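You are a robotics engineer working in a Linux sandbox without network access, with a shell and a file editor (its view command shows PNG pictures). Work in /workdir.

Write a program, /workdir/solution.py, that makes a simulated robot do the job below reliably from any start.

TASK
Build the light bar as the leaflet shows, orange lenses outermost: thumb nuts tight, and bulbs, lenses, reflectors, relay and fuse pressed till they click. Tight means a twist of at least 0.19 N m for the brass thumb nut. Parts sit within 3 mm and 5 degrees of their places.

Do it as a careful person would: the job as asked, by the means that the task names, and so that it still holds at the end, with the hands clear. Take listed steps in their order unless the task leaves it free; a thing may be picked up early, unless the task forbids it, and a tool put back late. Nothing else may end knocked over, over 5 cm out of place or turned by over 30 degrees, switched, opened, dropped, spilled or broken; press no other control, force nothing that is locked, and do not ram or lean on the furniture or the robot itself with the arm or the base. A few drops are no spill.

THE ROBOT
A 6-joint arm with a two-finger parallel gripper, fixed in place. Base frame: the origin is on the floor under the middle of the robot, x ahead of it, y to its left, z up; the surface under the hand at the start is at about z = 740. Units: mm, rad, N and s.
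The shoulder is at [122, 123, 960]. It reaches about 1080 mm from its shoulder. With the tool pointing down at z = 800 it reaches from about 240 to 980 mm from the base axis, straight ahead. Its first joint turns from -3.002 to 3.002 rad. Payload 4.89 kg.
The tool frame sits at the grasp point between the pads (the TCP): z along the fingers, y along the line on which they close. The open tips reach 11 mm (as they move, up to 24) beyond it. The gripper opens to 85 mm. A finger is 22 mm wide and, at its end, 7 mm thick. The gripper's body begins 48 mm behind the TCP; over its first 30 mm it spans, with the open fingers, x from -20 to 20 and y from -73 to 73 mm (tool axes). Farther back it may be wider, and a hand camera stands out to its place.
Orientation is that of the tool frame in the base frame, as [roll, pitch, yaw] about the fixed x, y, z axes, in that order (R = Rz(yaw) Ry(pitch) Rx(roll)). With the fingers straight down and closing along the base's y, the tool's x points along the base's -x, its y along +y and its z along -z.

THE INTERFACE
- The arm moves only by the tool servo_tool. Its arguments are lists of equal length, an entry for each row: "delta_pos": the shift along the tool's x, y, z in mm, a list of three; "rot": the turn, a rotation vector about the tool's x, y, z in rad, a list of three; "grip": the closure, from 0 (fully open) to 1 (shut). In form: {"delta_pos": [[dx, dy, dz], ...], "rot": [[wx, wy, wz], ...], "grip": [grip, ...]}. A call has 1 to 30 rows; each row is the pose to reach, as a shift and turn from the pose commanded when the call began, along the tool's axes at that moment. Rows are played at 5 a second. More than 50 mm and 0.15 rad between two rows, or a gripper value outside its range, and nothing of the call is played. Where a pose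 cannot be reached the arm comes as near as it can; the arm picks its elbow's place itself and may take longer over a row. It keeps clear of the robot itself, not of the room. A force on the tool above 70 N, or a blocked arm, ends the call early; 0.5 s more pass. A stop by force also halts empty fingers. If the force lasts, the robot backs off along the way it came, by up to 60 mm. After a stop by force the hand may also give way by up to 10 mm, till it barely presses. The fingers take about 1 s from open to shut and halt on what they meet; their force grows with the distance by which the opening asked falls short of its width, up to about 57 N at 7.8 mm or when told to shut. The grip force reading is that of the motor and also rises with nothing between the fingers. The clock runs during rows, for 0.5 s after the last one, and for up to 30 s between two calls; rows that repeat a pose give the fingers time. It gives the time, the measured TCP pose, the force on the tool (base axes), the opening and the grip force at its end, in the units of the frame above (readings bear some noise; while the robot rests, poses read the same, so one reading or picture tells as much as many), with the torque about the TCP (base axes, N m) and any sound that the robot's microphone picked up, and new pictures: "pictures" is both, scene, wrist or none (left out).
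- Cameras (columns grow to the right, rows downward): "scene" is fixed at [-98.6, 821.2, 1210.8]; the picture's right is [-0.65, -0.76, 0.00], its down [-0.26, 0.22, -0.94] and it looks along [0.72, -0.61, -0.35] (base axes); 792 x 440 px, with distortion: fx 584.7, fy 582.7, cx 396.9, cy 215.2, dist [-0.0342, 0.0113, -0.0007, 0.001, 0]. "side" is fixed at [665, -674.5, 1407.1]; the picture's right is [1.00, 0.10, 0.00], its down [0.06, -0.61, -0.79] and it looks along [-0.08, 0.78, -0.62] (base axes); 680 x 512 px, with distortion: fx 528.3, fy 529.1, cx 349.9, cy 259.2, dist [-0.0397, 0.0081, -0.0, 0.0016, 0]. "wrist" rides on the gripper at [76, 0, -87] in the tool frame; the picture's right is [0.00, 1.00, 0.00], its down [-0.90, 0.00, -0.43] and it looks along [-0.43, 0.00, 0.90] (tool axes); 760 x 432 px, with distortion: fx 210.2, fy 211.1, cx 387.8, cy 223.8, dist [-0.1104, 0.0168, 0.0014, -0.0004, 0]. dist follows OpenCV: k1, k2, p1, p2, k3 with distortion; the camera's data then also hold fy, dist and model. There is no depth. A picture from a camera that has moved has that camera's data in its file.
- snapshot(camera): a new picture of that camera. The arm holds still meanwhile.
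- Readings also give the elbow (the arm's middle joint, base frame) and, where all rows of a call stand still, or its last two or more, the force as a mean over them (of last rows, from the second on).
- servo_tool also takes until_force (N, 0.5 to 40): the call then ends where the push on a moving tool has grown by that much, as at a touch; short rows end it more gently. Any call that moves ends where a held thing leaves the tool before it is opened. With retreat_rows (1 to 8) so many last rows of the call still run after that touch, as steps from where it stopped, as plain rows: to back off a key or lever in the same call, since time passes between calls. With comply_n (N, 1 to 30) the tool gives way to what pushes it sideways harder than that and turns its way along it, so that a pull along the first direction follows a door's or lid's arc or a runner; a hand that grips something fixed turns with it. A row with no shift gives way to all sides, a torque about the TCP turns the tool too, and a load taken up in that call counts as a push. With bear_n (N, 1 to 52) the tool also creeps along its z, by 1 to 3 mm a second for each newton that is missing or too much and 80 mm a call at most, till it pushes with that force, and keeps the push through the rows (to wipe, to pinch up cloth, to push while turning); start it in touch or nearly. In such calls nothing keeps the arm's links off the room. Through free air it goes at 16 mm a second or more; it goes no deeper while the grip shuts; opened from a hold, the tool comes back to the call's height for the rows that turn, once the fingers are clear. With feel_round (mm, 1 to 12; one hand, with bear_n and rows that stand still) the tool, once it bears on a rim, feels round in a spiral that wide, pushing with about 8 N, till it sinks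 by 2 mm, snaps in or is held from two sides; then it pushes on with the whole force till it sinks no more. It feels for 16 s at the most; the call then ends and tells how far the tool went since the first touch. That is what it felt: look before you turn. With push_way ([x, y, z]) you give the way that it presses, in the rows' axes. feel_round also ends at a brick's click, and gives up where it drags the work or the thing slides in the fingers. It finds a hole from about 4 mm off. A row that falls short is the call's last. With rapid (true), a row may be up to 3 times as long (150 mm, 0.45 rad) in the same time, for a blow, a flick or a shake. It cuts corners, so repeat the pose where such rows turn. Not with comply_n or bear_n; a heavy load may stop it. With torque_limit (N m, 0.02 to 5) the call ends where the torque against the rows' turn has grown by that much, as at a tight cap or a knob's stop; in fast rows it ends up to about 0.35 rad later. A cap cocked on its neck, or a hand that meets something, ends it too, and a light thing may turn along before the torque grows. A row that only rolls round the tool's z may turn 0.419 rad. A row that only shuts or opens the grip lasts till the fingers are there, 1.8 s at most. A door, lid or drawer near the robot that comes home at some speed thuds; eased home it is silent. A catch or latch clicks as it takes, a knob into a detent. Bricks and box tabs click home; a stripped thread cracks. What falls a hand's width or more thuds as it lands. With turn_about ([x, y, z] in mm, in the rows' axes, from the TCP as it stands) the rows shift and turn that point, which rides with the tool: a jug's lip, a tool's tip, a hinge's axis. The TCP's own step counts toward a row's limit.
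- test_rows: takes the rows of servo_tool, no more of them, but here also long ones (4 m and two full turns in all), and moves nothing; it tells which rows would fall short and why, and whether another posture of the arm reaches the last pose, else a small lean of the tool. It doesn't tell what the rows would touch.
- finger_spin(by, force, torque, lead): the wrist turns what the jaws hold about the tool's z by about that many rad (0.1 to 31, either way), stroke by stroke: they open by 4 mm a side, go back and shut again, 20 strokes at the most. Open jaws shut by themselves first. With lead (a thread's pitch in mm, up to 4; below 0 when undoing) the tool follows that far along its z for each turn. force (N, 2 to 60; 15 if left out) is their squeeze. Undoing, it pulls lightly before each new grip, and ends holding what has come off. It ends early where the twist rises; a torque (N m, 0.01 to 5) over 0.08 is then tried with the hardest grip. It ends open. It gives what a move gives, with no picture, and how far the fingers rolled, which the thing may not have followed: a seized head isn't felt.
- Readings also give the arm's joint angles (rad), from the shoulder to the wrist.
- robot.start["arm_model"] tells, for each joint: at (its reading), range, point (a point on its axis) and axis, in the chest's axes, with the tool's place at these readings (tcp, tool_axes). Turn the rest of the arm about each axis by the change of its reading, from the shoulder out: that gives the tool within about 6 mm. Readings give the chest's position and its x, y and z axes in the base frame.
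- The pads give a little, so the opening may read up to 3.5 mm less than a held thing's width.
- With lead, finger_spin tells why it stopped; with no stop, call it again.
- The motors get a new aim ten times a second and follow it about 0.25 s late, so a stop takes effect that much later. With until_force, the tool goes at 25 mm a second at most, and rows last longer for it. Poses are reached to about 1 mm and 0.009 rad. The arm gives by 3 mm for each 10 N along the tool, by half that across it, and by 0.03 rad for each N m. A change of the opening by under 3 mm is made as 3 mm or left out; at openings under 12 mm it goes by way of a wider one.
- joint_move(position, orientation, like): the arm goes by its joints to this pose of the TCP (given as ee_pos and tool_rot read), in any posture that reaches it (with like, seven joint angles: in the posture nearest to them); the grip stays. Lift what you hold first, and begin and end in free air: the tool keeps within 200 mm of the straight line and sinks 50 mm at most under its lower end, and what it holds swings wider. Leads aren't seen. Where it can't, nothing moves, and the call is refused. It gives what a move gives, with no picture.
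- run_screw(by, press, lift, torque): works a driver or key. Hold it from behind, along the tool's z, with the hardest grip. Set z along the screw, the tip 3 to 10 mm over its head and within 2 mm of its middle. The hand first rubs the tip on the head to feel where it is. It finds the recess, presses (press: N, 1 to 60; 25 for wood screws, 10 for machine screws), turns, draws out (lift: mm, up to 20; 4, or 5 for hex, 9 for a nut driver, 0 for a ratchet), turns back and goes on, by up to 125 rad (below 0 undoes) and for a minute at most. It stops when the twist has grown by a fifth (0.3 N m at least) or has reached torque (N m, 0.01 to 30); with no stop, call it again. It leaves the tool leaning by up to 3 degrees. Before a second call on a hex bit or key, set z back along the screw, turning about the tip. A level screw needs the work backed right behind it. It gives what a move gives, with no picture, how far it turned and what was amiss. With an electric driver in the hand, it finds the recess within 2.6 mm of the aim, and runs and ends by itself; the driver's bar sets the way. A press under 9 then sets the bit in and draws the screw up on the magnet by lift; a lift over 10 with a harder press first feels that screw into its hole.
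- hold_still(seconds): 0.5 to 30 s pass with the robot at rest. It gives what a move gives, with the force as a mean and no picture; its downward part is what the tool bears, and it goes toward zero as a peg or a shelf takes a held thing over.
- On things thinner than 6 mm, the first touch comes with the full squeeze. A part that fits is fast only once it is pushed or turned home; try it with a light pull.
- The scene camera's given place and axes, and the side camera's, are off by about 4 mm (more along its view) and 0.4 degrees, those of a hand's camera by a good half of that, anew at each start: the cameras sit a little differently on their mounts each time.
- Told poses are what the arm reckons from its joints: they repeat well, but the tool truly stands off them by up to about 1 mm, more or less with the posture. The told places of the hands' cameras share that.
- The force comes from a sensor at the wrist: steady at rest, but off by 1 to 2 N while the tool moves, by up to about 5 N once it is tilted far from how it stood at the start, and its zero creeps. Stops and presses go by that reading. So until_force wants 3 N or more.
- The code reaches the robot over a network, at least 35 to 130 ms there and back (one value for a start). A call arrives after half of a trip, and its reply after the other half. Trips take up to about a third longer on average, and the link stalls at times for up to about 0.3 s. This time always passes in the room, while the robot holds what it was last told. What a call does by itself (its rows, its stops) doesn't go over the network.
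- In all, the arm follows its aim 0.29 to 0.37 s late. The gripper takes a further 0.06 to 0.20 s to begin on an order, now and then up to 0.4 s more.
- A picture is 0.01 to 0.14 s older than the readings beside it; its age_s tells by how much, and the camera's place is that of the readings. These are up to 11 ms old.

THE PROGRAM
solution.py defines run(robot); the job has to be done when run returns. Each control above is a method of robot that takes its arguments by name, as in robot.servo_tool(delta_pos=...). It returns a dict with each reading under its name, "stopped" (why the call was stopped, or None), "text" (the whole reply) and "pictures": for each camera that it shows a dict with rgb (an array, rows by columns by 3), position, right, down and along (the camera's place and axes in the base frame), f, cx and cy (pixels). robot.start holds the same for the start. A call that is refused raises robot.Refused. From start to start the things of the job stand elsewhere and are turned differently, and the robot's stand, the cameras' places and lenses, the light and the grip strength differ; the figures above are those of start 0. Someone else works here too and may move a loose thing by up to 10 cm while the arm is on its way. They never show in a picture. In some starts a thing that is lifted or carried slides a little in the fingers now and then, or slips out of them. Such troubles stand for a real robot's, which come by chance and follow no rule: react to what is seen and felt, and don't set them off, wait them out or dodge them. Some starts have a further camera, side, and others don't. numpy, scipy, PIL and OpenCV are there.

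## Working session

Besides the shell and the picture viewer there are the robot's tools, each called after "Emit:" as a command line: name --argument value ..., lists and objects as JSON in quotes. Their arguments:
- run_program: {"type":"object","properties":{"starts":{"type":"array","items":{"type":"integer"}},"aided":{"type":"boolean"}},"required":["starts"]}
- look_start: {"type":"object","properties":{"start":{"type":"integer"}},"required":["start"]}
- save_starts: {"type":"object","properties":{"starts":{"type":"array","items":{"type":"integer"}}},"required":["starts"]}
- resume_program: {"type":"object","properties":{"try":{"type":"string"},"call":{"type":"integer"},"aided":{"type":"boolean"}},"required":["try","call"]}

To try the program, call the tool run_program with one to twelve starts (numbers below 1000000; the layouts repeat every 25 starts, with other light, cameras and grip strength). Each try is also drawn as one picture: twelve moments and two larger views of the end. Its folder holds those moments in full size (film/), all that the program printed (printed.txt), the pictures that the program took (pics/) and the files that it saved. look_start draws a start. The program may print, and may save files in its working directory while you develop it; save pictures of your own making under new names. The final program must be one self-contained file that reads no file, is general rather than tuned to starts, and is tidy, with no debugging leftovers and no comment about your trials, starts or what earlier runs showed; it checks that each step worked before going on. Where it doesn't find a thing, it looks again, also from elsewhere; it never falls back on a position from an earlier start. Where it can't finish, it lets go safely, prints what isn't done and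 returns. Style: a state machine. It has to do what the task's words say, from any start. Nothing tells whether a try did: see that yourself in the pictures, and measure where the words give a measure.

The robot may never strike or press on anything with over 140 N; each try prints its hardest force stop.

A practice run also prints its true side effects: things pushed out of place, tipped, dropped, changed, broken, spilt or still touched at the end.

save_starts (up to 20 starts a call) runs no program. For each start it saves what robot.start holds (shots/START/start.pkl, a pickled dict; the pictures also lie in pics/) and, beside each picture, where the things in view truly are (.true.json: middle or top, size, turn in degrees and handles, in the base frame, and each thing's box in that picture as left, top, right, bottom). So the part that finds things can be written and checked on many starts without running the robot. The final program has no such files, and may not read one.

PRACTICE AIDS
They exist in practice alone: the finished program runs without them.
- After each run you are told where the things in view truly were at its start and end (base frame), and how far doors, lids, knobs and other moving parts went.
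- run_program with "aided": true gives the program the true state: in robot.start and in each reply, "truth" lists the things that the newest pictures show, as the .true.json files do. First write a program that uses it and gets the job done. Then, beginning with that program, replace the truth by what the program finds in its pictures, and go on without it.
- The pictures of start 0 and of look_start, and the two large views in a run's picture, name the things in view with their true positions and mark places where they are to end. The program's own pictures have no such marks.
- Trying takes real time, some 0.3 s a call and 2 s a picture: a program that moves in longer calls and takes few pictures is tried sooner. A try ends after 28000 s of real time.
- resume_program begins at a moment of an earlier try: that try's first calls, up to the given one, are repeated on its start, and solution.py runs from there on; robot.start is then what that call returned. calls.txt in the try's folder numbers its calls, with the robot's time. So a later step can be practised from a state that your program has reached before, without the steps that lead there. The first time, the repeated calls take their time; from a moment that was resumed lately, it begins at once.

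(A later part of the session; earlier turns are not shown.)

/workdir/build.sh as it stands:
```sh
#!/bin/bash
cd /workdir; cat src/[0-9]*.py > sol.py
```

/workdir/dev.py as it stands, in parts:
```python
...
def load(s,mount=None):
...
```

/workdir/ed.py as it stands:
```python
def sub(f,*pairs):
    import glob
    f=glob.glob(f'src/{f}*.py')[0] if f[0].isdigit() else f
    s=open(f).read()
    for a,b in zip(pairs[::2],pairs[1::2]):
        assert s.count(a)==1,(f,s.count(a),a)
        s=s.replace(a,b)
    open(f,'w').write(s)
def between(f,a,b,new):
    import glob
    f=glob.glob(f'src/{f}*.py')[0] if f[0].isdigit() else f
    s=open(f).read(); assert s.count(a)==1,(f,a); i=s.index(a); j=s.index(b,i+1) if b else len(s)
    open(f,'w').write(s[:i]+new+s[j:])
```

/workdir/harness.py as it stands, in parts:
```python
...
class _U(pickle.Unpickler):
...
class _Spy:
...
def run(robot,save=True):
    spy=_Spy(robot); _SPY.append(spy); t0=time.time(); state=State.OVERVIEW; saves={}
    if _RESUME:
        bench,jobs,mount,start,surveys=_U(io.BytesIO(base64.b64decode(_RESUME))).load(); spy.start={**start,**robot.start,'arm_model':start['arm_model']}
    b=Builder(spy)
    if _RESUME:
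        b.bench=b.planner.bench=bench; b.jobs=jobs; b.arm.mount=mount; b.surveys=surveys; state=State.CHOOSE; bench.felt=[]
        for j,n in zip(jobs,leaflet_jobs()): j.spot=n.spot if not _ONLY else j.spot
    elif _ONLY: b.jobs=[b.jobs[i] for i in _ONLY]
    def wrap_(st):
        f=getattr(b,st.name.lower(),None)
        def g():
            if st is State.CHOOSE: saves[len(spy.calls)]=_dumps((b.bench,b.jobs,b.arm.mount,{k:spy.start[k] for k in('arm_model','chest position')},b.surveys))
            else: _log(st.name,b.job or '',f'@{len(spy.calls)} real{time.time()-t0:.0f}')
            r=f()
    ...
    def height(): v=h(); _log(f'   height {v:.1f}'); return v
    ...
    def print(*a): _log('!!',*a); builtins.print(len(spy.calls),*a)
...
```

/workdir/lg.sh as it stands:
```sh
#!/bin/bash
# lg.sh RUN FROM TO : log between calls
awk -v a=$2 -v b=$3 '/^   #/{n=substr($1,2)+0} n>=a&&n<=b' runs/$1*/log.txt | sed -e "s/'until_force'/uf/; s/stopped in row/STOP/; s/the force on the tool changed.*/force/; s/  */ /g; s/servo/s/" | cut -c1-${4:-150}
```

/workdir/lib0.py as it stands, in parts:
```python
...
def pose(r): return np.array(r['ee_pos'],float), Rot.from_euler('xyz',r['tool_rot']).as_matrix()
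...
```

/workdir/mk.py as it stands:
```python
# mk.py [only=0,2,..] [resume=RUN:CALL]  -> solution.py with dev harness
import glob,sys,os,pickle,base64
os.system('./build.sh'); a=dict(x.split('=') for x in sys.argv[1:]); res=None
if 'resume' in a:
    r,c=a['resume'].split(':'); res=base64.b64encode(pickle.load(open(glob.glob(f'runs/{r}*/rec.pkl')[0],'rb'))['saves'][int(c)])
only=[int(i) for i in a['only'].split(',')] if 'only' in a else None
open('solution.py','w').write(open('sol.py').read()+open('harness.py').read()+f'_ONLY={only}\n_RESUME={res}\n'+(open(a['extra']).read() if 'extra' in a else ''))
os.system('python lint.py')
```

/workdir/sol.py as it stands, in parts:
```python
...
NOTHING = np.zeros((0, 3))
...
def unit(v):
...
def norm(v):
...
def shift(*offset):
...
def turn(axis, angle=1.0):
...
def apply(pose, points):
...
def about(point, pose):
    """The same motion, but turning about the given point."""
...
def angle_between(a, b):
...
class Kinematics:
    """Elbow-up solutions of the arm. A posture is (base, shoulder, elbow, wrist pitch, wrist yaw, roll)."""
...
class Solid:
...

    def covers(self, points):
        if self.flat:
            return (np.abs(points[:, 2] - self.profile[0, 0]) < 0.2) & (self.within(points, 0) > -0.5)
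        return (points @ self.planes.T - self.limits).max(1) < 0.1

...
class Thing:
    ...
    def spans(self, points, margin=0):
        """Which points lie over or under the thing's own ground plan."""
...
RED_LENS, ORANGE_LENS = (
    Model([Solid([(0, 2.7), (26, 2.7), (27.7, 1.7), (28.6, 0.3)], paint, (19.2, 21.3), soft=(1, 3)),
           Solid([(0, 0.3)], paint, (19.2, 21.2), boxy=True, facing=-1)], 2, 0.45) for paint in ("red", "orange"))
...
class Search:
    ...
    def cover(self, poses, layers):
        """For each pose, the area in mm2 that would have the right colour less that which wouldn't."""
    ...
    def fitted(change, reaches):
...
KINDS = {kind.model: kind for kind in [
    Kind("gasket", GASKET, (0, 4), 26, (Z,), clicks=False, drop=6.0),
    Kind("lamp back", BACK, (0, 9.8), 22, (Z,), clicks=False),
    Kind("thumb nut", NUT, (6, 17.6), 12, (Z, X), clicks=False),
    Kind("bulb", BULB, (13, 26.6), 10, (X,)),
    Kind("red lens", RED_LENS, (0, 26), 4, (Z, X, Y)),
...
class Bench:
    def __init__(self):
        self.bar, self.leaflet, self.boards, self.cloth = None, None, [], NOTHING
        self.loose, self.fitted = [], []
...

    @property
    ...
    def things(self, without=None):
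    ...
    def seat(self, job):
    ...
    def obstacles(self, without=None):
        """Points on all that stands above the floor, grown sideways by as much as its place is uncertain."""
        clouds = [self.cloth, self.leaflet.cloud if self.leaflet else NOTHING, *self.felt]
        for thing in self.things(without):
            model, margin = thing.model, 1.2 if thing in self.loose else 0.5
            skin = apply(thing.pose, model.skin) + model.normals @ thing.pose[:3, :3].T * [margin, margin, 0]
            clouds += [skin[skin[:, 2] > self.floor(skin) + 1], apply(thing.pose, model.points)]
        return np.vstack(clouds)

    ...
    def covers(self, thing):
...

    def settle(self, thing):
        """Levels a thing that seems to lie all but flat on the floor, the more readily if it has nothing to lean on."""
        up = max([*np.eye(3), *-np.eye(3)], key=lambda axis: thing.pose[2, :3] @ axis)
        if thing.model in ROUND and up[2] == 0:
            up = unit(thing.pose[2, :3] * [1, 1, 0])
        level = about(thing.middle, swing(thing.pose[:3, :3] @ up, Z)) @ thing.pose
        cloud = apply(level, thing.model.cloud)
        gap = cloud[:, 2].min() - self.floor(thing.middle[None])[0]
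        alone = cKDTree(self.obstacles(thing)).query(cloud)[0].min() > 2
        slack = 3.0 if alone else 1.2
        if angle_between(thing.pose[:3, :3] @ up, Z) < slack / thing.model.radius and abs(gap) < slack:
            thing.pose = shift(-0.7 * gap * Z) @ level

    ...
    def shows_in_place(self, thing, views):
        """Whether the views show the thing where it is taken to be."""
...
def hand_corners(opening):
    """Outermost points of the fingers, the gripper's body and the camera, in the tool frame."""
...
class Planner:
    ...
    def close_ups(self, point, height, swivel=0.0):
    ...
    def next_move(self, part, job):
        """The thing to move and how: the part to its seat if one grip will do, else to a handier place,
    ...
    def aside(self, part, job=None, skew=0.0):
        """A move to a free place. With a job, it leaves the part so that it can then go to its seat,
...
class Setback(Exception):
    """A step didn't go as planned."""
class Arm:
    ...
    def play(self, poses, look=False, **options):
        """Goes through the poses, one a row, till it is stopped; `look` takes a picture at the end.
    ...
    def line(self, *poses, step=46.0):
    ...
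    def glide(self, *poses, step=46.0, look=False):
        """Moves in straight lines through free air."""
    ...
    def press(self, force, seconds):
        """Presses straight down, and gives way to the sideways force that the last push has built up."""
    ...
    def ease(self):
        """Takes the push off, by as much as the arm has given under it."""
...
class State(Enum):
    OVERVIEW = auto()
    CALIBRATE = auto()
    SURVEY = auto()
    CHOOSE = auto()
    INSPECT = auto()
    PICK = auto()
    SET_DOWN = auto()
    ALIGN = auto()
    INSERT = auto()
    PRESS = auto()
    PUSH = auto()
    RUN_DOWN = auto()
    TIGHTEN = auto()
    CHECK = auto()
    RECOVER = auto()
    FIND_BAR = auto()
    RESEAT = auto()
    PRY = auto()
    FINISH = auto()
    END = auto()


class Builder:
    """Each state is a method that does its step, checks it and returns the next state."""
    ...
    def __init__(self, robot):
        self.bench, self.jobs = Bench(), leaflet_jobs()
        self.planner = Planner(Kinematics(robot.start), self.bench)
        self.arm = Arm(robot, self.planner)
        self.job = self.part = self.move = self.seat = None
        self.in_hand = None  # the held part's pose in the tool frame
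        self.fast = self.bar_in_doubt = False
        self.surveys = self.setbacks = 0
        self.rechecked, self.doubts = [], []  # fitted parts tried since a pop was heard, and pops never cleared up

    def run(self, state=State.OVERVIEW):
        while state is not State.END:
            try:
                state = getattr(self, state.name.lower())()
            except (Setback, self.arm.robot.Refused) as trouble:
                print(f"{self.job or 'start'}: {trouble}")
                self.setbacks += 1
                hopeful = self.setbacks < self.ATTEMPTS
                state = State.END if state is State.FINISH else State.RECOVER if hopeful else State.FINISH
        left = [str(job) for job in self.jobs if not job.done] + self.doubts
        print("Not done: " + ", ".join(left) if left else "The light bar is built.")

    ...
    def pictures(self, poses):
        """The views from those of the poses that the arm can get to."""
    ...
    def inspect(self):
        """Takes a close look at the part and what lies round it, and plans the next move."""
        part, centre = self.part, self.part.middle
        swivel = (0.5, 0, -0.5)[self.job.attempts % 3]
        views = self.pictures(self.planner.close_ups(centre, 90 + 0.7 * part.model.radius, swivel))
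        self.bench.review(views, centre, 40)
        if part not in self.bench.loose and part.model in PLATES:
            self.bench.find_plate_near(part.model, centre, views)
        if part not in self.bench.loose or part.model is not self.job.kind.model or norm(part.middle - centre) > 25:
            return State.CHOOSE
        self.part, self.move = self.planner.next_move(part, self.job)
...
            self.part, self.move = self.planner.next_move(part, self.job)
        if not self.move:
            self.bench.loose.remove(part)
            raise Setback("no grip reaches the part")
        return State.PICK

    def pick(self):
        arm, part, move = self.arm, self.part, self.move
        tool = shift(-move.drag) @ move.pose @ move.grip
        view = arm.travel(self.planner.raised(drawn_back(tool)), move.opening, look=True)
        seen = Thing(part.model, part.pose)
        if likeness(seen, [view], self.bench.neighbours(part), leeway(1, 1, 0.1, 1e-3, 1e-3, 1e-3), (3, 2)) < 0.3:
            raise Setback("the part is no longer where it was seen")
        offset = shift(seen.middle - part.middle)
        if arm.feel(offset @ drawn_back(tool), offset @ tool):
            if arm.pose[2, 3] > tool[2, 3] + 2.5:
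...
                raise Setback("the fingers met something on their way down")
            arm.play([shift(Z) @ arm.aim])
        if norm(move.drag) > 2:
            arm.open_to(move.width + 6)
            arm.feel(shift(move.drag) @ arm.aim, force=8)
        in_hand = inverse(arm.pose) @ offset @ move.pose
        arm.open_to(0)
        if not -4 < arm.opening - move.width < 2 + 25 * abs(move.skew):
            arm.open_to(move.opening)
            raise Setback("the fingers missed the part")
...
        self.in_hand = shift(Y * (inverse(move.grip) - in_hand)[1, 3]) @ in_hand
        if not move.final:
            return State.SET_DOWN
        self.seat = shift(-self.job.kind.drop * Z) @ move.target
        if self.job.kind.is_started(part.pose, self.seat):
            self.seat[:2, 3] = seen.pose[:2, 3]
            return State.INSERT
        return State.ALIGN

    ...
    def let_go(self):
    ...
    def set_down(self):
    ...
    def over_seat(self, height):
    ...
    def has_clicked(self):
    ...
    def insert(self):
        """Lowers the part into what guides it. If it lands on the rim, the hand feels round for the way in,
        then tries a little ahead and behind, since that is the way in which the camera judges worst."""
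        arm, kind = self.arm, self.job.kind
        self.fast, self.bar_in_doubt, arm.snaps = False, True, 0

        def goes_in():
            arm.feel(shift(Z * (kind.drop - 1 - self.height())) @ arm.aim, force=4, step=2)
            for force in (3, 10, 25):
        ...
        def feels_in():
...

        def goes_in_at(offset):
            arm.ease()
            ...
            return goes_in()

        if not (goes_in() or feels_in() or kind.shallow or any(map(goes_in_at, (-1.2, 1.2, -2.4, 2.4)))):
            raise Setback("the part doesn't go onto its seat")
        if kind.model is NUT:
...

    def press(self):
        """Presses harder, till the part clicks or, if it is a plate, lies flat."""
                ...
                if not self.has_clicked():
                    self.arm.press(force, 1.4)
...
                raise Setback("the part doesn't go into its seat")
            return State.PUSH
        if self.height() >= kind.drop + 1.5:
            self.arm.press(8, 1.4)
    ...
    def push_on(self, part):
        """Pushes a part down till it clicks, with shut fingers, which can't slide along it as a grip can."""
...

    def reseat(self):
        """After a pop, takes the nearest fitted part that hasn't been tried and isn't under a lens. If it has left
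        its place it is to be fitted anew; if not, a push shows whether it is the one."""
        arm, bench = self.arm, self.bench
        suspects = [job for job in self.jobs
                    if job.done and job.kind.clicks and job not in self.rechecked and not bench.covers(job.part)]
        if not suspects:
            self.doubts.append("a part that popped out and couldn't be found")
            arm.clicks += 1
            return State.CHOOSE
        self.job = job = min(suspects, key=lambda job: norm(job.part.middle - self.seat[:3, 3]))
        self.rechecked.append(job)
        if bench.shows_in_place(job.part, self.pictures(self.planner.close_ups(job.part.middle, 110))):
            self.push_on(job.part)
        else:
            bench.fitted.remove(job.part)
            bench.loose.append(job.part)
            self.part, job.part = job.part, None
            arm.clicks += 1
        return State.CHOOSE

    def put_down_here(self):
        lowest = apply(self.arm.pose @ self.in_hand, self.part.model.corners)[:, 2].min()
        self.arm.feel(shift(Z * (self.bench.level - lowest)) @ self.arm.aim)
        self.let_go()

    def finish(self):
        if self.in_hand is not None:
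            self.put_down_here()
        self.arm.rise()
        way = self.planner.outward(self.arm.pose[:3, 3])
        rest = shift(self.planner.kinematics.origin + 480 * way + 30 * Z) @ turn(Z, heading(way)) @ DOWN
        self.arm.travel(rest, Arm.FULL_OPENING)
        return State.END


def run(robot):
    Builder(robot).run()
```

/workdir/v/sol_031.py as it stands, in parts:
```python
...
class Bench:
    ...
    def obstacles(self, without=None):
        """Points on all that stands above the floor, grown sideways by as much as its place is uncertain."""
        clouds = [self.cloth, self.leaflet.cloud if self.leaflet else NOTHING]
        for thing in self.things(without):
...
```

```bash
cd /workdir && cat > e5.py <<'E'
from ed import *
sub('80','''                    self.arm.press(force, 1.4)
            return State.PUSH
''','''                    self.arm.press(force, 1.4)
            if not self.has_clicked() and self.height() > kind.caught:
                raise Setback("the part doesn't go into its seat")
            return State.PUSH
''','''            if arm.pose[2, 3] > tool[2, 3] + 2.5:
''','''            if arm.pose[2, 3] > tool[2, 3] + 2.5:
                self.bench.felt.append(apply(arm.pose, hand_corners(arm.opening)[:8]))
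''','''        if not self.move:
            self.bench.loose.remove(part)
''','''        if not self.move and self.bench.felt:
            self.bench.felt.clear()
            self.part, self.move = self.planner.next_move(part, self.job)
        if not self.move:
            self.bench.loose.remove(part)
''','''            raise Setback("the fingers missed the part")
''','''            raise Setback("the fingers missed the part")
        self.bench.felt.clear()
''')
sub('60','''        self.loose, self.fitted = [], []
''','''        self.loose, self.fitted = [], []
        self.felt = []  # where the finger tips have met something unseen since they last took a part
''','''self.leaflet.cloud if self.leaflet else NOTHING]''','''self.leaflet.cloud if self.leaflet else NOTHING, *self.felt]''')
sub('harness.py','''b.surveys=surveys; state=State.CHOOSE''','''b.surveys=surveys; state=State.CHOOSE; bench.felt=[]''')
E
python e5.py; cat > extra.py <<'E'

def _run(b,state):
    arm=b.arm
    lens=min((t for t in b.bench.loose if t.model is ORANGE_LENS),key=lambda t:norm(t.middle-[758,338,783]))
    for job,part,side in ((b.jobs[14],lens,1),(b.jobs[13],b.jobs[13].part,-1),(b.jobs[12],b.jobs[12].part,1)):
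        b.job,b.part=job,part; b.move=b.planner.aside(part,job); b.pick()
        level,c=arm.aim,arm.clicks; way=side*level[:3,1]; edge=part.pose[:3,3]+24*way
        print('pry',job,way,b.bench.bar.pose[:3,1])
        for a in np.arange(0.02,0.25,0.02):
            arm.play([about(edge,turn(np.cross(Z,way),a))@level]*2)
            print(f'{a:.2f}',arm.force,arm.reply['moment'],arm.reply.get('heard'),f'{angle_between(arm.pose[:3,2],level[:3,2]):.3f}',arm.opening)
            if arm.clicks<c: break
        if arm.clicks<c:
            arm.play(arm.line(shift(8*Z)@arm.aim,shift(12*Z)@level,step=3),look=True); print('up',arm.force,arm.clicks)
            b.set_down()
        else:
            arm.play([arm.aim],look=True); arm.play(arm.line(level,step=1)); b.let_go(); print('back',arm.clicks)
Builder.run=_run
E
python mk.py resume=031_start57:460 extra=extra.py
```

```text
unknown attrs set()
unused [] [] long lines 0
```

Emit:
resume_program --try "031_start57" --call 460

```text
start 57: the program ran to its end; ended at 1162 s after 52 calls; force stops 0; side effects: none; picture: runs/032_start57/film.png
truly, at the start (base frame, mm): white light bar middle [736.0, 172.0, 760.0], turned -89.0 degrees; black gasket middle [825.0, 515.0, 759.0], turned -90.0 degrees; grey lamp back middle [740.0, 515.0, 756.0], turned -90.0 degrees; black gasket middle [825.0, -185.0, 759.0], turned -90.0 degrees; grey lamp back middle [740.0, -185.0, 757.0], turned -90.0 degrees; brass thumb nut middle [594.0, 571.0, 758.0], turned -145.0 degrees; led bulb middle [545.0, 608.0, 756.0], turned -12.0 degrees; brass thumb nut middle [593.0, 527.0, 758.0], turned -90.0 degrees; led bulb middle [502.0, 526.0, 747.0], turned 170.0 degrees; orange lens middle [659.0, 588.0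, 763.0], turned -90.0 degrees; red lens middle [659.0, 515.0, 763.0], turned -90.0 degrees; round reflector middle [659.0, 442.0, 754.0], turned -90.0 degrees; blue relay middle [585.0, 447.0, 768.0], turned -90.0 degrees; brass thumb nut middle [772.0, -307.0, 752.0], turned -7.0 degrees; led bulb middle [488.0, -161.0, 747.0], turned 9.0 degrees; brass thumb nut middle [593.0, -173.0, 758.0], turned -90.0 degrees
truly, at the end (base frame, mm): white light bar middle [735.0, 172.0, 760.0], turned -89.0 degrees; black gasket middle [760.0, 312.0, 756.0], turned -89.0 degrees; grey lamp back middle [760.0, 312.0, 765.0], turned -89.0 degrees; black gasket middle [763.0, 32.0, 756.0], turned -89.0 degrees; grey lamp back middle [763.0, 32.0, 765.0], turned -89.0 degrees; brass thumb nut middle [760.0, 250.0, 777.0], turned -173.0 degrees; led bulb middle [760.0, 286.0, 776.0], turned 92.0 degrees; brass thumb nut middle [759.0, 374.0, 777.0], turned -117.0 degrees; led bulb middle [760.0, 338.0, 776.0], turned 105.0 degrees; orange lens middle [760.0, 338.0, 784.0], turned -89.0 degrees; red lens middle [760.0, 286.0, 783.0], turned -89.0 degrees; round reflector middle [660.0, 440.0, 754.0], turned -89.0 degrees; blue relay middle [586.0, 444.0, 768.0], turned -89.0 degrees; brass thumb nut middle [762.0, 94.0, 777.0], turned -102.0 degrees; led bulb middle [763.0, 6.0, 777.0], turned 59.0 degrees; brass thumb nut middle [763.0, -30.0, 777.0], turned -82.0 degrees
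3 pry left orange lens [-1.   -0.02  0.  ] [1.   0.01 0.  ]
4 0.02 [-0.2  1.5  0.8] [-0.07, 0.48, 0.02] None 0.003 48.1
5 0.04 [2.4 2.1 1.5] [-0.04, 1.28, 0.01] None 0.015 48.1
6 0.06 [0.4 2.  3.8] [-0.08, 1.64, 0.01] None 0.049 48.1
7 0.08 [-3.3  1.3  5.7] [-0.12, 2.06, -0.02] None 0.061 48.1
8 0.10 [-4.5  1.1  7.3] [-0.18, 2.25, -0.02] None 0.087 48.3
9 0.12 [-5.6  0.8  8.1] [-0.14, 2.34, -0.04] None 0.117 48.8
10 0.14 [-7.8  0.8  8.9] [-0.15, 2.45, 0.15] None 0.129 49.2
11 0.16 [-7.7  1.3  8.9] [-0.22, 2.56, 0.18] None 0.155 49.7
12 0.18 [-8.4  1.2  7.6] [-0.16, 2.53, 0.2] None 0.176 49.7
13 0.20 [-10.4   0.9   8. ] [-0.36, 2.61, 0.18] None 0.191 49.9
14 0.22 [-9.4  1.2  9.5] [-0.32, 2.58, 0.18] None 0.220 50.4
15 0.24 [-11.    1.    8.8] [-0.14, 2.67, 0.14] None 0.233 50.4
20 back -1
24 pry right red lens [-1.   -0.02 -0.  ] [1.   0.01 0.  ]
25 0.02 [-0.2  0.8  2.9] [-0.14, 0.17, -0.05] pop 0.011 48.1
26 up [0.7 1.3 0.1] -2
36 pry left red lens [-1.   -0.02 -0.  ] [1.   0.01 0.  ]
37 0.02 [4.9 1.2 1.4] [-0.04, 0.7, 0.05] None 0.005 48.1
38 0.04 [8.1 2.8 2.4] [-0.19, 1.05, -0.01] None 0.025 48.1
39 0.06 [5.1 1.7 3. ] [-0.09, 1.31, -0.01] None 0.042 48.1
40 0.08 [4.1 2.3 7.9] [-0.19, 1.73, 0.01] None 0.068 48.1
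41 0.10 [ 5.4  1.4 10.6] [-0.1, 1.94, 0.22] None 0.088 48.3
42 0.12 [ 6.   1.3 13. ] [-0.2, 2.04, 0.06] None 0.115 48.8
43 0.14 [ 5.5  1.  12.5] [-0.19, 2.06, 0.19] None 0.133 49.2
44 0.16 [ 4.5  1.4 13.3] [-0.28, 2.1, -0.02] None 0.148 49.2
45 0.18 [ 4.5  0.7 13.4] [-0.13, 2.13, 0.19] None 0.176 49.7
46 0.20 [ 5.3  0.8 14.8] [-0.13, 2.19, 0.16] None 0.201 49.9
47 0.22 [ 5.4  0.7 14.9] [-0.1, 2.2, -0.03] None 0.215 50.4
48 0.24 [ 3.6  0.8 14.1] [0.06, 2.16, -0.07] None 0.241 50.8
52 back -2
done 14/20 calls 52 real 206
```

```bash
cd /workdir && cat > extra.py <<'E'

def _run(b,state):
    arm=b.arm
    lens=min((t for t in b.bench.loose if t.model is ORANGE_LENS),key=lambda t:norm(t.middle-[758,338,783]))
    for job,part,side in ((b.jobs[14],lens,1),(b.jobs[13],b.jobs[13].part,-1),(b.jobs[12],b.jobs[12].part,1)):
        b.job,b.part=job,part; b.move=b.planner.aside(part,job); b.pick()
        level,c=arm.aim,arm.clicks
        print('pull',job); out=[]
        for k in range(30):
            up=shift(Z*np.clip(Arm.GIVE*(arm.push+10),-1,1.5))@arm.aim
            arm.play([up@turn(X,a) for a in ((0,0) if k<4 else (0.02,0.02,-0.02,-0.02,0,0))])
            out.append(f'{arm.push:.0f}/{arm.pose[2,3]-level[2,3]:.1f}')
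            if arm.clicks<c or arm.pose[2,3]-level[2,3]>6: break
        print(*out,arm.clicks-c)
        if arm.clicks<c: b.set_down()
        else:
            arm.play(arm.line(level,step=1)); b.let_go(); print('back',arm.clicks)
Builder.run=_run
E
python mk.py resume=031_start57:460 extra=extra.py
```

```text
unknown attrs set()
unused [] [] long lines 0
```

Emit:
resume_program --try "031_start57" --call 460

```text
start 57: the program ran to its end; ended at 1159 s after 44 calls; force stops 0; side effects: none; picture: runs/033_start57/film.png
truly, at the start (base frame, mm): white light bar middle [736.0, 172.0, 760.0], turned -89.0 degrees; black gasket middle [825.0, 515.0, 759.0], turned -90.0 degrees; grey lamp back middle [740.0, 515.0, 756.0], turned -90.0 degrees; black gasket middle [825.0, -185.0, 759.0], turned -90.0 degrees; grey lamp back middle [740.0, -185.0, 757.0], turned -90.0 degrees; brass thumb nut middle [594.0, 571.0, 758.0], turned -145.0 degrees; led bulb middle [545.0, 608.0, 756.0], turned -12.0 degrees; brass thumb nut middle [593.0, 527.0, 758.0], turned -90.0 degrees; led bulb middle [502.0, 526.0, 747.0], turned 170.0 degrees; orange lens middle [659.0, 588.0, 763.0], turned -90.0 degrees; red lens middle [659.0, 515.0, 763.0], turned -90.0 degrees; round reflector middle [659.0, 442.0, 754.0], turned -90.0 degrees; blue relay middle [585.0, 447.0, 768.0], turned -90.0 degrees; brass thumb nut middle [772.0, -307.0, 752.0], turned -7.0 degrees; led bulb middle [488.0, -161.0, 747.0], turned 9.0 degrees; brass thumb nut middle [593.0, -173.0, 758.0], turned -90.0 degrees
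truly, at the end (base frame, mm): white light bar middle [735.0, 172.0, 760.0], turned -89.0 degrees; black gasket middle [759.0, 312.0, 756.0], turned -89.0 degrees; grey lamp back middle [759.0, 312.0, 765.0], turned -89.0 degrees; black gasket middle [763.0, 32.0, 756.0], turned -89.0 degrees; grey lamp back middle [763.0, 33.0, 765.0], turned -89.0 degrees; brass thumb nut middle [760.0, 250.0, 777.0], turned -172.0 degrees; led bulb middle [759.0, 286.0, 776.0], turned 93.0 degrees; brass thumb nut middle [758.0, 374.0, 777.0], turned -117.0 degrees; led bulb middle [758.0, 338.0, 776.0], turned 106.0 degrees; orange lens middle [574.0, 270.0, 754.0], turned -160.0 degrees; red lens middle [590.0, 30.0, 754.0], turned 160.0 degrees; round reflector middle [660.0, 440.0, 754.0], turned -89.0 degrees; blue relay middle [586.0, 444.0, 768.0], turned -89.0 degrees; brass thumb nut middle [762.0, 94.0, 777.0], turned -101.0 degrees; led bulb middle [763.0, 6.0, 777.0], turned 60.0 degrees; brass thumb nut middle [764.0, -30.0, 777.0], turned -82.0 degrees
3 pull left orange lens
8 -2/0.5 -8/0.5 -9/0.5 -12/0.5 -0/4.4 -1
18 pull right red lens
23 -2/0.5 -6/0.5 -11/0.5 -12/0.5 1/3.7 -1
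33 pull left red lens
38 -2/0.2 -4/0.2 -10/0.2 -11/0.2 0/3.6 -1
done 14/20 calls 44 real 149
```

```bash
cd /workdir && cat > e6.py <<'E'
from ed import *
sub('80','    PRY = auto()\n','    UNCLIP = auto()\n','''        if not move.final:
            return State.SET_DOWN
''','''        if not move.final:
            return State.UNCLIP if part in self.bench.fitted else State.SET_DOWN
''','''# fitted parts tried since a pop was heard, and pops never cleared up''','''# parts handled since a pop was heard, and pops never cleared up''')
between('80','    def reseat(self):','    def put_down_here(','''    def reseat(self):
        """After a pop, takes the nearest fitted part that hasn't been tried; those under a lens come last and are
        uncovered first. If it has left its place it is to be fitted anew; if not, a push shows whether it is the one."""
        arm, bench = self.arm, self.bench
        suspects = [part for part in bench.fitted if KINDS[part.model].clicks
                    and part not in self.rechecked and self.rechecked.count(bench.cover(part)) < 2]
        if not suspects:
            self.doubts.append("a part that popped out and couldn't be pressed back")
            arm.clicks += 1
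            return State.CHOOSE
        suspect = min(suspects, key=lambda part: (bool(bench.cover(part)), norm(part.middle - self.seat[:3, 3])))
        self.part = part = bench.cover(suspect) or suspect
        self.job = next((job for job in self.jobs if job.part is part), None)
        self.rechecked.append(part)
        if part is not suspect:
            self.move = self.planner.aside(part, self.job)
            return State.PICK if self.move else State.CHOOSE
        if bench.shows_in_place(part, self.pictures(self.planner.close_ups(part.middle, 110))):
            self.push_on(part)
        else:
            self.count_as_loose()
        return State.CHOOSE

    def unclip(self):
        """Works a fitted lens loose by rocking it under a pull that is too light to lift the bar."""
        arm, seated = self.arm, self.arm.aim
        self.bar_in_doubt = True
        for _ in range(20):
            if arm.pose[2, 3] < seated[2, 3] + 3:
                pulled = shift(Z * np.clip(Arm.GIVE * (arm.push + 10), -1, 1.5)) @ arm.aim
                arm.play([pulled @ turn(X, angle) for angle in (0.02, 0.02, -0.02, -0.02, 0, 0)])
        if arm.push < -4:
            arm.play(arm.line(seated, step=1))
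            self.let_go()
            raise Setback("the lens doesn't come off")
        self.count_as_loose()
        return State.SET_DOWN

    def count_as_loose(self):
        self.bench.fitted.remove(self.part)
        self.bench.loose.append(self.part)
        self.job.part = None
        self.arm.clicks += 1

''')
sub('80','''print(f"{self.job or 'start'}: {trouble}")''','''print(f"{self.job}: {trouble}" if self.job else trouble)''')
between('60','    def covers(','    def settle(','''    def cover(self, thing):
        """What lies over a thing, if anything does."""
        return next((other for other in self.things(thing)
                     if other.spans(thing.middle) and other.pose[2, 3] > thing.pose[2, 3]), None)

''')
E
python e6.py; grep -n -B1 -A8 "^class Thing" src/*.py | cut -c1-140; cat > extra.py <<'E'

_run0=Builder.run
def _run(b,state):
    lens=min((t for t in b.bench.loose if t.model is ORANGE_LENS),key=lambda t:norm(t.middle-[758,338,783]))
    b.bench.loose.remove(lens); b.bench.fitted.append(lens); b.jobs[14].part=lens; lens.pose=b.seat=b.bench.seat(b.jobs[14])
    jobs=b.jobs; b.jobs=jobs[:16]; _run0(b,state)
    print('clicks',b.arm.clicks); b.arm.clicks-=1; b.jobs=jobs; _run0(b,state)
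Builder.run=_run
E
python mk.py resume=031_start57:460 extra=extra.py
```

```text
src/30_solids.py-131-@dataclass(eq=False)
src/30_solids.py:132:class Thing:
src/30_solids.py-133-    model: Model
src/30_solids.py-134-    pose: np.ndarray
src/30_solids.py-135-    likeness: float = 0.0
src/30_solids.py-136-
src/30_solids.py-137-    @property
src/30_solids.py-138-    def middle(self):
src/30_solids.py-139-        return apply(self.pose, self.model.middle)
src/30_solids.py-140-
unknown attrs set()
unused [] [] long lines 1
```

```bash
cd /workdir && python - <<'E'
from ed import *
sub('80','''        """After a pop, takes the nearest fitted part that hasn't been tried; those under a lens come last and are
        uncovered first. If it has left its place it is to be fitted anew; if not, a push shows whether it is the one."""''','''        """After a pop, takes the nearest fitted part that hasn't been tried. If it has left its place it is to be
        fitted anew; if not, a push shows whether it is the one. Bulbs under a lens come last, with the lens off."""''')
E
python mk.py resume=031_start57:460 extra=extra.py; cat > t11.py <<'E'
import pickle,io
exec(open('sol.py').read()+open('harness.py').read())
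rec=pickle.load(open('runs/031_start69/rec.pkl','rb'))
bench,jobs,mount,start,_=_U(io.BytesIO(rec['saves'][360])).load(); bench.felt=[]
pl=Planner(Kinematics(rec['start']),bench); job=next(j for j in jobs if not j.done)
part=min(bench.loose,key=lambda t:norm(t.middle-[463,-72,747]))
for k in range(4):
    p,m=pl.next_move(part,job)
    if not m: print('none'); break
    tool=m.pose@m.grip; print(p is part,f'{m.cost:.1f}',m.final,m.width,m.opening,m.skew,tool[:3,3],tool[:3,2],tool[:3,1])
    bench.felt.append(apply(shift(5*Z)@tool,hand_corners(m.opening)[:8]))
E
OMP_NUM_THREADS=1 python t11.py
```

```text
unknown attrs set()
unused [] [] long lines 0
True 2.5 False 27.6 36.6 0.0 [463.18 -72.08 764.51] [ 0. -0. -1.] [ 0.03  1.   -0.  ]
True 3.2 False 27.6 36.6 0.0 [458.02 -71.94 766.81] [ 0.38 -0.01 -0.92] [ 0.03  1.   -0.  ]
True 3.4 False 27.6 36.6 0.0 [468.77 -72.23 767.86] [-0.38  0.01 -0.92] [ 0.03  1.   -0.  ]
True 4.2 False 27.6 36.6 0.0 [463.18 -72.08 771.89] [-0. -0. -1.] [ 0.03  1.   -0.  ]
```

Emit:
resume_program --try "031_start57" --call 460

```text
start 57: the program ran to its end; ended at 1613 s after 292 calls; force stops 0; side effects: none; picture: runs/034_start57/film.png
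truly, at the start (base frame, mm): white light bar middle [736.0, 172.0, 760.0], turned -89.0 degrees; black gasket middle [825.0, 515.0, 759.0], turned -90.0 degrees; grey lamp back middle [740.0, 515.0, 756.0], turned -90.0 degrees; black gasket middle [825.0, -185.0, 759.0], turned -90.0 degrees; grey lamp back middle [740.0, -185.0, 757.0], turned -90.0 degrees; brass thumb nut middle [594.0, 571.0, 758.0], turned -145.0 degrees; led bulb middle [545.0, 608.0, 756.0], turned -12.0 degrees; brass thumb nut middle [593.0, 527.0, 758.0], turned -90.0 degrees; led bulb middle [502.0, 526.0, 747.0], turned 170.0 degrees; orange lens middle [659.0, 588.0, 763.0], turned -90.0 degrees; red lens middle [659.0, 515.0, 763.0], turned -90.0 degrees; round reflector middle [659.0, 442.0, 754.0], turned -90.0 degrees; blue relay middle [585.0, 447.0, 768.0], turned -90.0 degrees; brass thumb nut middle [772.0, -307.0, 752.0], turned -7.0 degrees; led bulb middle [488.0, -161.0, 747.0], turned 9.0 degrees; brass thumb nut middle [593.0, -173.0, 758.0], turned -90.0 degrees
truly, at the end (base frame, mm): white light bar middle [734.0, 172.0, 760.0], turned -89.0 degrees; black gasket middle [759.0, 312.0, 756.0], turned -89.0 degrees; grey lamp back middle [759.0, 312.0, 765.0], turned -89.0 degrees; black gasket middle [762.0, 32.0, 756.0], turned -89.0 degrees; grey lamp back middle [763.0, 32.0, 765.0], turned -89.0 degrees; brass thumb nut middle [759.0, 250.0, 777.0], turned -172.0 degrees; brass thumb nut middle [758.0, 374.0, 777.0], turned -116.0 degrees; orange lens middle [758.0, 338.0, 783.0], turned -89.0 degrees; red lens middle [759.0, 286.0, 783.0], turned -88.0 degrees; round reflector middle [697.0, 311.0, 759.0], turned -101.0 degrees; blue relay middle [764.0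, 172.0, 775.0], turned -89.0 degrees; brass thumb nut middle [762.0, 94.0, 777.0], turned -101.0 degrees; led bulb middle [763.0, 6.0, 776.0], turned 59.0 degrees; brass thumb nut middle [763.0, -30.0, 777.0], turned -82.0 degrees; orange lens middle [763.0, 6.0, 783.0], turned -89.0 degrees; red lens middle [762.0, 58.0, 783.0], turned -89.0 degrees
20 The light bar is built.
20 clicks 0
241 relay: the part doesn't go onto its seat
292 The light bar is built.
done 20/20 calls 292 real 1383
```

```bash
cd /workdir && grep -E "^(RESEAT|UNCLIP|SET_DOWN|INSERT|!!)|heard" runs/034_start57/log.txt | sed 's/  */ /g; s/real.*//; s/Mz.*heard//' | cut -c1-90; ./lg.sh 034_start57 205 222 120
```

```text
INSERT right orange lens @10 
 #15 t1114 servo7 {'bear_n': 40} [762.6, 7.1, 797.1] F[-4.9, -1.4, 37.1] : snap
!! The light bar is built.
!! clicks 0
RESEAT left reflector @20 
RESEAT left reflector @35 
RESEAT left reflector @50 
RESEAT left reflector @65 
RESEAT left reflector @81 
UNCLIP right orange lens @85 
 #87 t1231 servo6 [762.8, 5.9, 798.6] F[0.6, 0.8, 0.2] : pop
SET_DOWN right orange lens @88 
RESEAT right orange lens @98 
 #108 t1270 servo8 {'bear_n': 52} [762.6, 5.3, 813.7] F[-11.0, 3.5, 50.1] : snap
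INSERT right orange lens @122 
 #127 t1305 servo7 {'bear_n': 40} [762.4, 5.2, 795.8] F[-8.2, -1.2, 40.6] : snap
INSERT left reflector @141 
 #156 t1358 servo8 {'bear_n': 52} [696.4, 310.6, 787.3] F[-10.5, -0.1, 51.0] : snap
INSERT right reflector @170 
 #186 t1413 servo8 {'bear_n': 52} [699.0, 31.1, 787.3] F[-10.9, 3.1, 52.8] : snap
INSERT relay @200 
!! relay: the part doesn't go onto its seat
SET_DOWN relay @243 
INSERT relay @263 
 #268 t1566 servo7 {'bear_n': 40} [765.3, 172.1, 796.2] F[-2.8, 1.2, 36.8] : snap
INSERT fuse @283 
 #287 t1606 servo6 {'bear_n': 25} [683.0, 171.0, 790.0] F[-0.9, 0.9, 18.2] : snap
!! The light bar is built.
 #205 t1448 s1 [763.9, 173.1, 806.2] F[-1.4, 1.3, 9.2] Mz-0.03 w28.1 g51.3 
 #206 t1448 s1 [763.9, 173.0, 806.2] F[0.5, 1.5, 1.3] Mz-0.01 w28.1 g51.5 
 #207 t1466 s5 {'bear_n': 8, 'feel_round': 3} [767.4, 171.5, 806.2] F[-1.5, 4.1, 7.7] Mz0.01 w28.1 g51.2 the tool went s
 height 10.8
 #208 t1467 s6 {uf: 4} [767.2, 171.3, 806.2] F[-0.3, 1.4, 0.9] Mz-0.01 w28.1 g51.6 STOP 3: force
 #209 t1469 s6 {'bear_n': 3} [767.4, 170.4, 806.3] F[-0.4, 2.5, 2.9] Mz0.01 w28.1 g51.9 
 #210 t1470 s6 {'bear_n': 10} [767.4, 170.5, 806.2] F[-2.3, 1.6, 8.9] Mz-0.01 w28.1 g52.2 
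 #211 t1472 s6 {'bear_n': 25} [767.5, 170.5, 806.2] F[-6.7, 3.1, 26.0] Mz-0.04 w28.1 g51.9 
 height 10.8
 #212 t1473 s1 [767.6, 170.6, 806.2] F[-1.1, 1.5, 7.1] Mz-0.02 w28.1 g51.8 
 #213 t1474 s1 [767.6, 170.5, 806.2] F[-0.1, 1.6, 3.5] Mz-0.01 w28.1 g52.1 
 #214 t1475 s1 [767.3, 170.4, 806.8] F[0.1, 1.3, 0.3] Mz-0.01 w28.1 g52.0 
 #215 t1476 s2 [765.5, 171.5, 809.0] F[0.1, 1.0, -0.3] Mz-0.01 w28.1 g52.3 
 height 13.6
 #216 t1477 s8 {uf: 4} [765.6, 172.5, 806.1] F[0.4, 1.2, 0.5] Mz-0.01 w28.1 g51.6 STOP 4: force
 #217 t1479 s6 {'bear_n': 3} [765.6, 172.1, 806.2] F[0.5, 1.0, 3.2] Mz-0.01 w28.1 g52.3 
 #218 t1481 s6 {'bear_n': 10} [765.6, 172.1, 806.2] F[-1.9, 1.4, 9.2] Mz-0.02 w28.1 g52.1 
 #219 t1483 s6 {'bear_n': 25} [765.7, 172.1, 806.2] F[-7.3, -0.3, 25.2] Mz0.03 w28.1 g51.8 
 height 10.8
 #220 t1484 s1 [765.9, 172.1, 806.2] F[-1.1, 1.1, 7.2] Mz-0.02 w28.1 g51.8 
 #221 t1485 s1 [765.9, 172.1, 806.2] F[0.4, 1.2, 1.3] Mz0.0 w28.1 g52.3 
 #222 t1486 s2 [762.6, 171.8, 808.1] F[0.0, 1.3, -0.2] Mz-0.02 w28.1 g51.9 
 height 12.7
```

```bash
cd /workdir && ./lg.sh 034_start57 193 201 125 | grep -E "part|held|like|#200|#201"; ./lg.sh 034_start57 243 265 125 | grep -E "part|held|like (relay|bar)|#26[345]"; python - <<'E'
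import pickle
r=pickle.load(open('runs/034_start57/rec.pkl','rb'))['calls']
for k in (200,201,204,216,263,264,267,268): print(k,r[k-1][2]['ee_pos'],r[k-1][2]['tool_rot'],r[k-1][2]['moment'])
E
ls runs/034_start57/pics | tail -44 | grep png | tr '\n' ' '
```

```text
 part [585.78 443.98 767.02] z[0. 0. 1.] 1.10 move 1.6 final=True skew 0 lean 0,0 w27.4 open43 tip[ 0. -0. 16.9]
 like relay 1.33 d[0.4 0.2 0.01] r[ 0.01 0. -0. ]
 held 0.94 d[-0.27 -0.07 -0.71] r[-0. -2.39 -0.04] at[765.31 172.5 792.84]
 like bar 1.37 d[ 0.57 -0.18 0.02] r[-0. 0. 0.17]
 held 0.72 d[-0.1 -0.04 0.17] r[-0.05 1.55 0.04] at[764.52 172.56 789.46]
 like bar 1.44 d[-0.01 -0.19 0.02] r[-0. 0. 0.02]
 #200 t1440 s1 [763.8, 172.9, 809.3] F[0.0, 1.9, 0.3] Mz-0.02 w28.1 g51.7 
 #201 t1441 s8 {uf: 4} [763.7, 173.0, 806.2] F[0.1, 1.4, 1.4] Mz-0.02 w28.1 g51.6 STOP 4: force
 held 1.25 d[-0.19 -0.06 0.09] r[-0.01 -0.95 0. ] at[585.95 444.75 786.28]
 part [585.71 443.44 768.24] z[ 0. -0.01 1. ] 1.01 move 1.6 final=True skew 0 lean 0,0 w27.4 open43 tip[ 0. -0. 16.9]
 like relay 1.26 d[ 0.24 -0.03 0.01] r[-0. -0. -0.]
 held 1.00 d[-0.64 -0.16 0.87] r[ 0. -0.77 -0.04] at[763.98 171.38 792.98]
 like bar 1.42 d[-0.06 0.07 0.02] r[-0. 0. 0.02]
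 held 0.95 d[-0.29 -0.03 0.42] r[ 0.02 0.25 -0.03] at[764.15 171.86 789.26]
 like bar 1.41 d[0.09 0.08 0.02] r[-0. 0. -0.01]
 #263 t1557 s1 [764.5, 172.0, 810.7] F[0.6, 1.4, -0.1] Mz0.01 w28.1 g52.1 
 #264 t1559 s8 {uf: 4} [765.2, 171.9, 806.4] F[0.7, 1.2, 1.0] Mz-0.03 w28.1 g52.0 STOP 5: force
 #265 t1560 s6 {'bear_n': 3} [765.0, 171.9, 806.6] F[2.9, 1.9, 2.6] Mz-0.04 w28.1 g52.1 
200 [763.8, 172.9, 809.3] [-3.136, -0.012, -3.126] [-0.25, 0.02, -0.02]
201 [763.7, 173.0, 806.2] [-3.138, -0.012, -3.126] [-0.15, 0.04, -0.02]
204 [763.7, 173.1, 806.2] [-3.136, -0.009, -3.126] [-0.27, 0.19, -0.05]
216 [765.6, 172.5, 806.1] [-3.14, -0.014, -3.124] [-0.12, 0.11, -0.01]
263 [764.5, 172.0, 810.7] [3.137, -0.008, -3.13] [-0.17, 0.11, 0.01]
264 [765.2, 171.9, 806.4] [3.136, -0.005, -3.129] [-0.16, 0.05, -0.03]
267 [765.1, 171.9, 800.1] [3.136, -0.002, -3.129] [-0.22, 0.23, 0.0]
268 [765.3, 172.1, 796.2] [3.138, 0.007, -3.129] [-0.03, 0.08, 0.01]
711_wrist.png 712_wrist.png 716_wrist.png 717_wrist.png 764_wrist.png 770_wrist.png 771_wrist.png 772_wrist.png 773_wrist.png 774_wrist.png 775_wrist.png 776_wrist.png 781_wrist.png 782_wrist.png 793_wrist.png 794_wrist.png 795_wrist.png 796_wrist.png 797_wrist.png 801_wrist.png 802_wrist.png 811_wrist.png 
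```

```bash
cd /workdir && python - <<'E'
from ed import *
sub('80','''        then tries a little ahead and behind, since that is the way in which the camera judges worst."""''','''        then tries places nearby, most of them ahead and behind, which is the way that the camera judges worst."""''')
between('80','        def goes_in_at(offset):','''            raise Setback("the part doesn't go onto''','''        def goes_in_at(ahead, aside):
            arm.ease()
            offset = ahead * unit(np.cross(Z, arm.aim[:3, 1])) + aside * arm.aim[:3, 1]
            arm.glide(shift(3 * Z) @ arm.aim, shift(offset) @ self.over_seat(kind.entry + 2.5))
            return goes_in()

        nearby = [(-1.2, 0), (1.2, 0), (0, -1), (0, 1), (-2.4, 0), (2.4, 0)]
        if not (goes_in() or feels_in() or kind.shallow or any(itertools.starmap(goes_in_at, nearby))):
''')
E
python mk.py; cp sol.py v/sol_035.py
```

```text
unknown attrs set()
unused [] [] long lines 0
```

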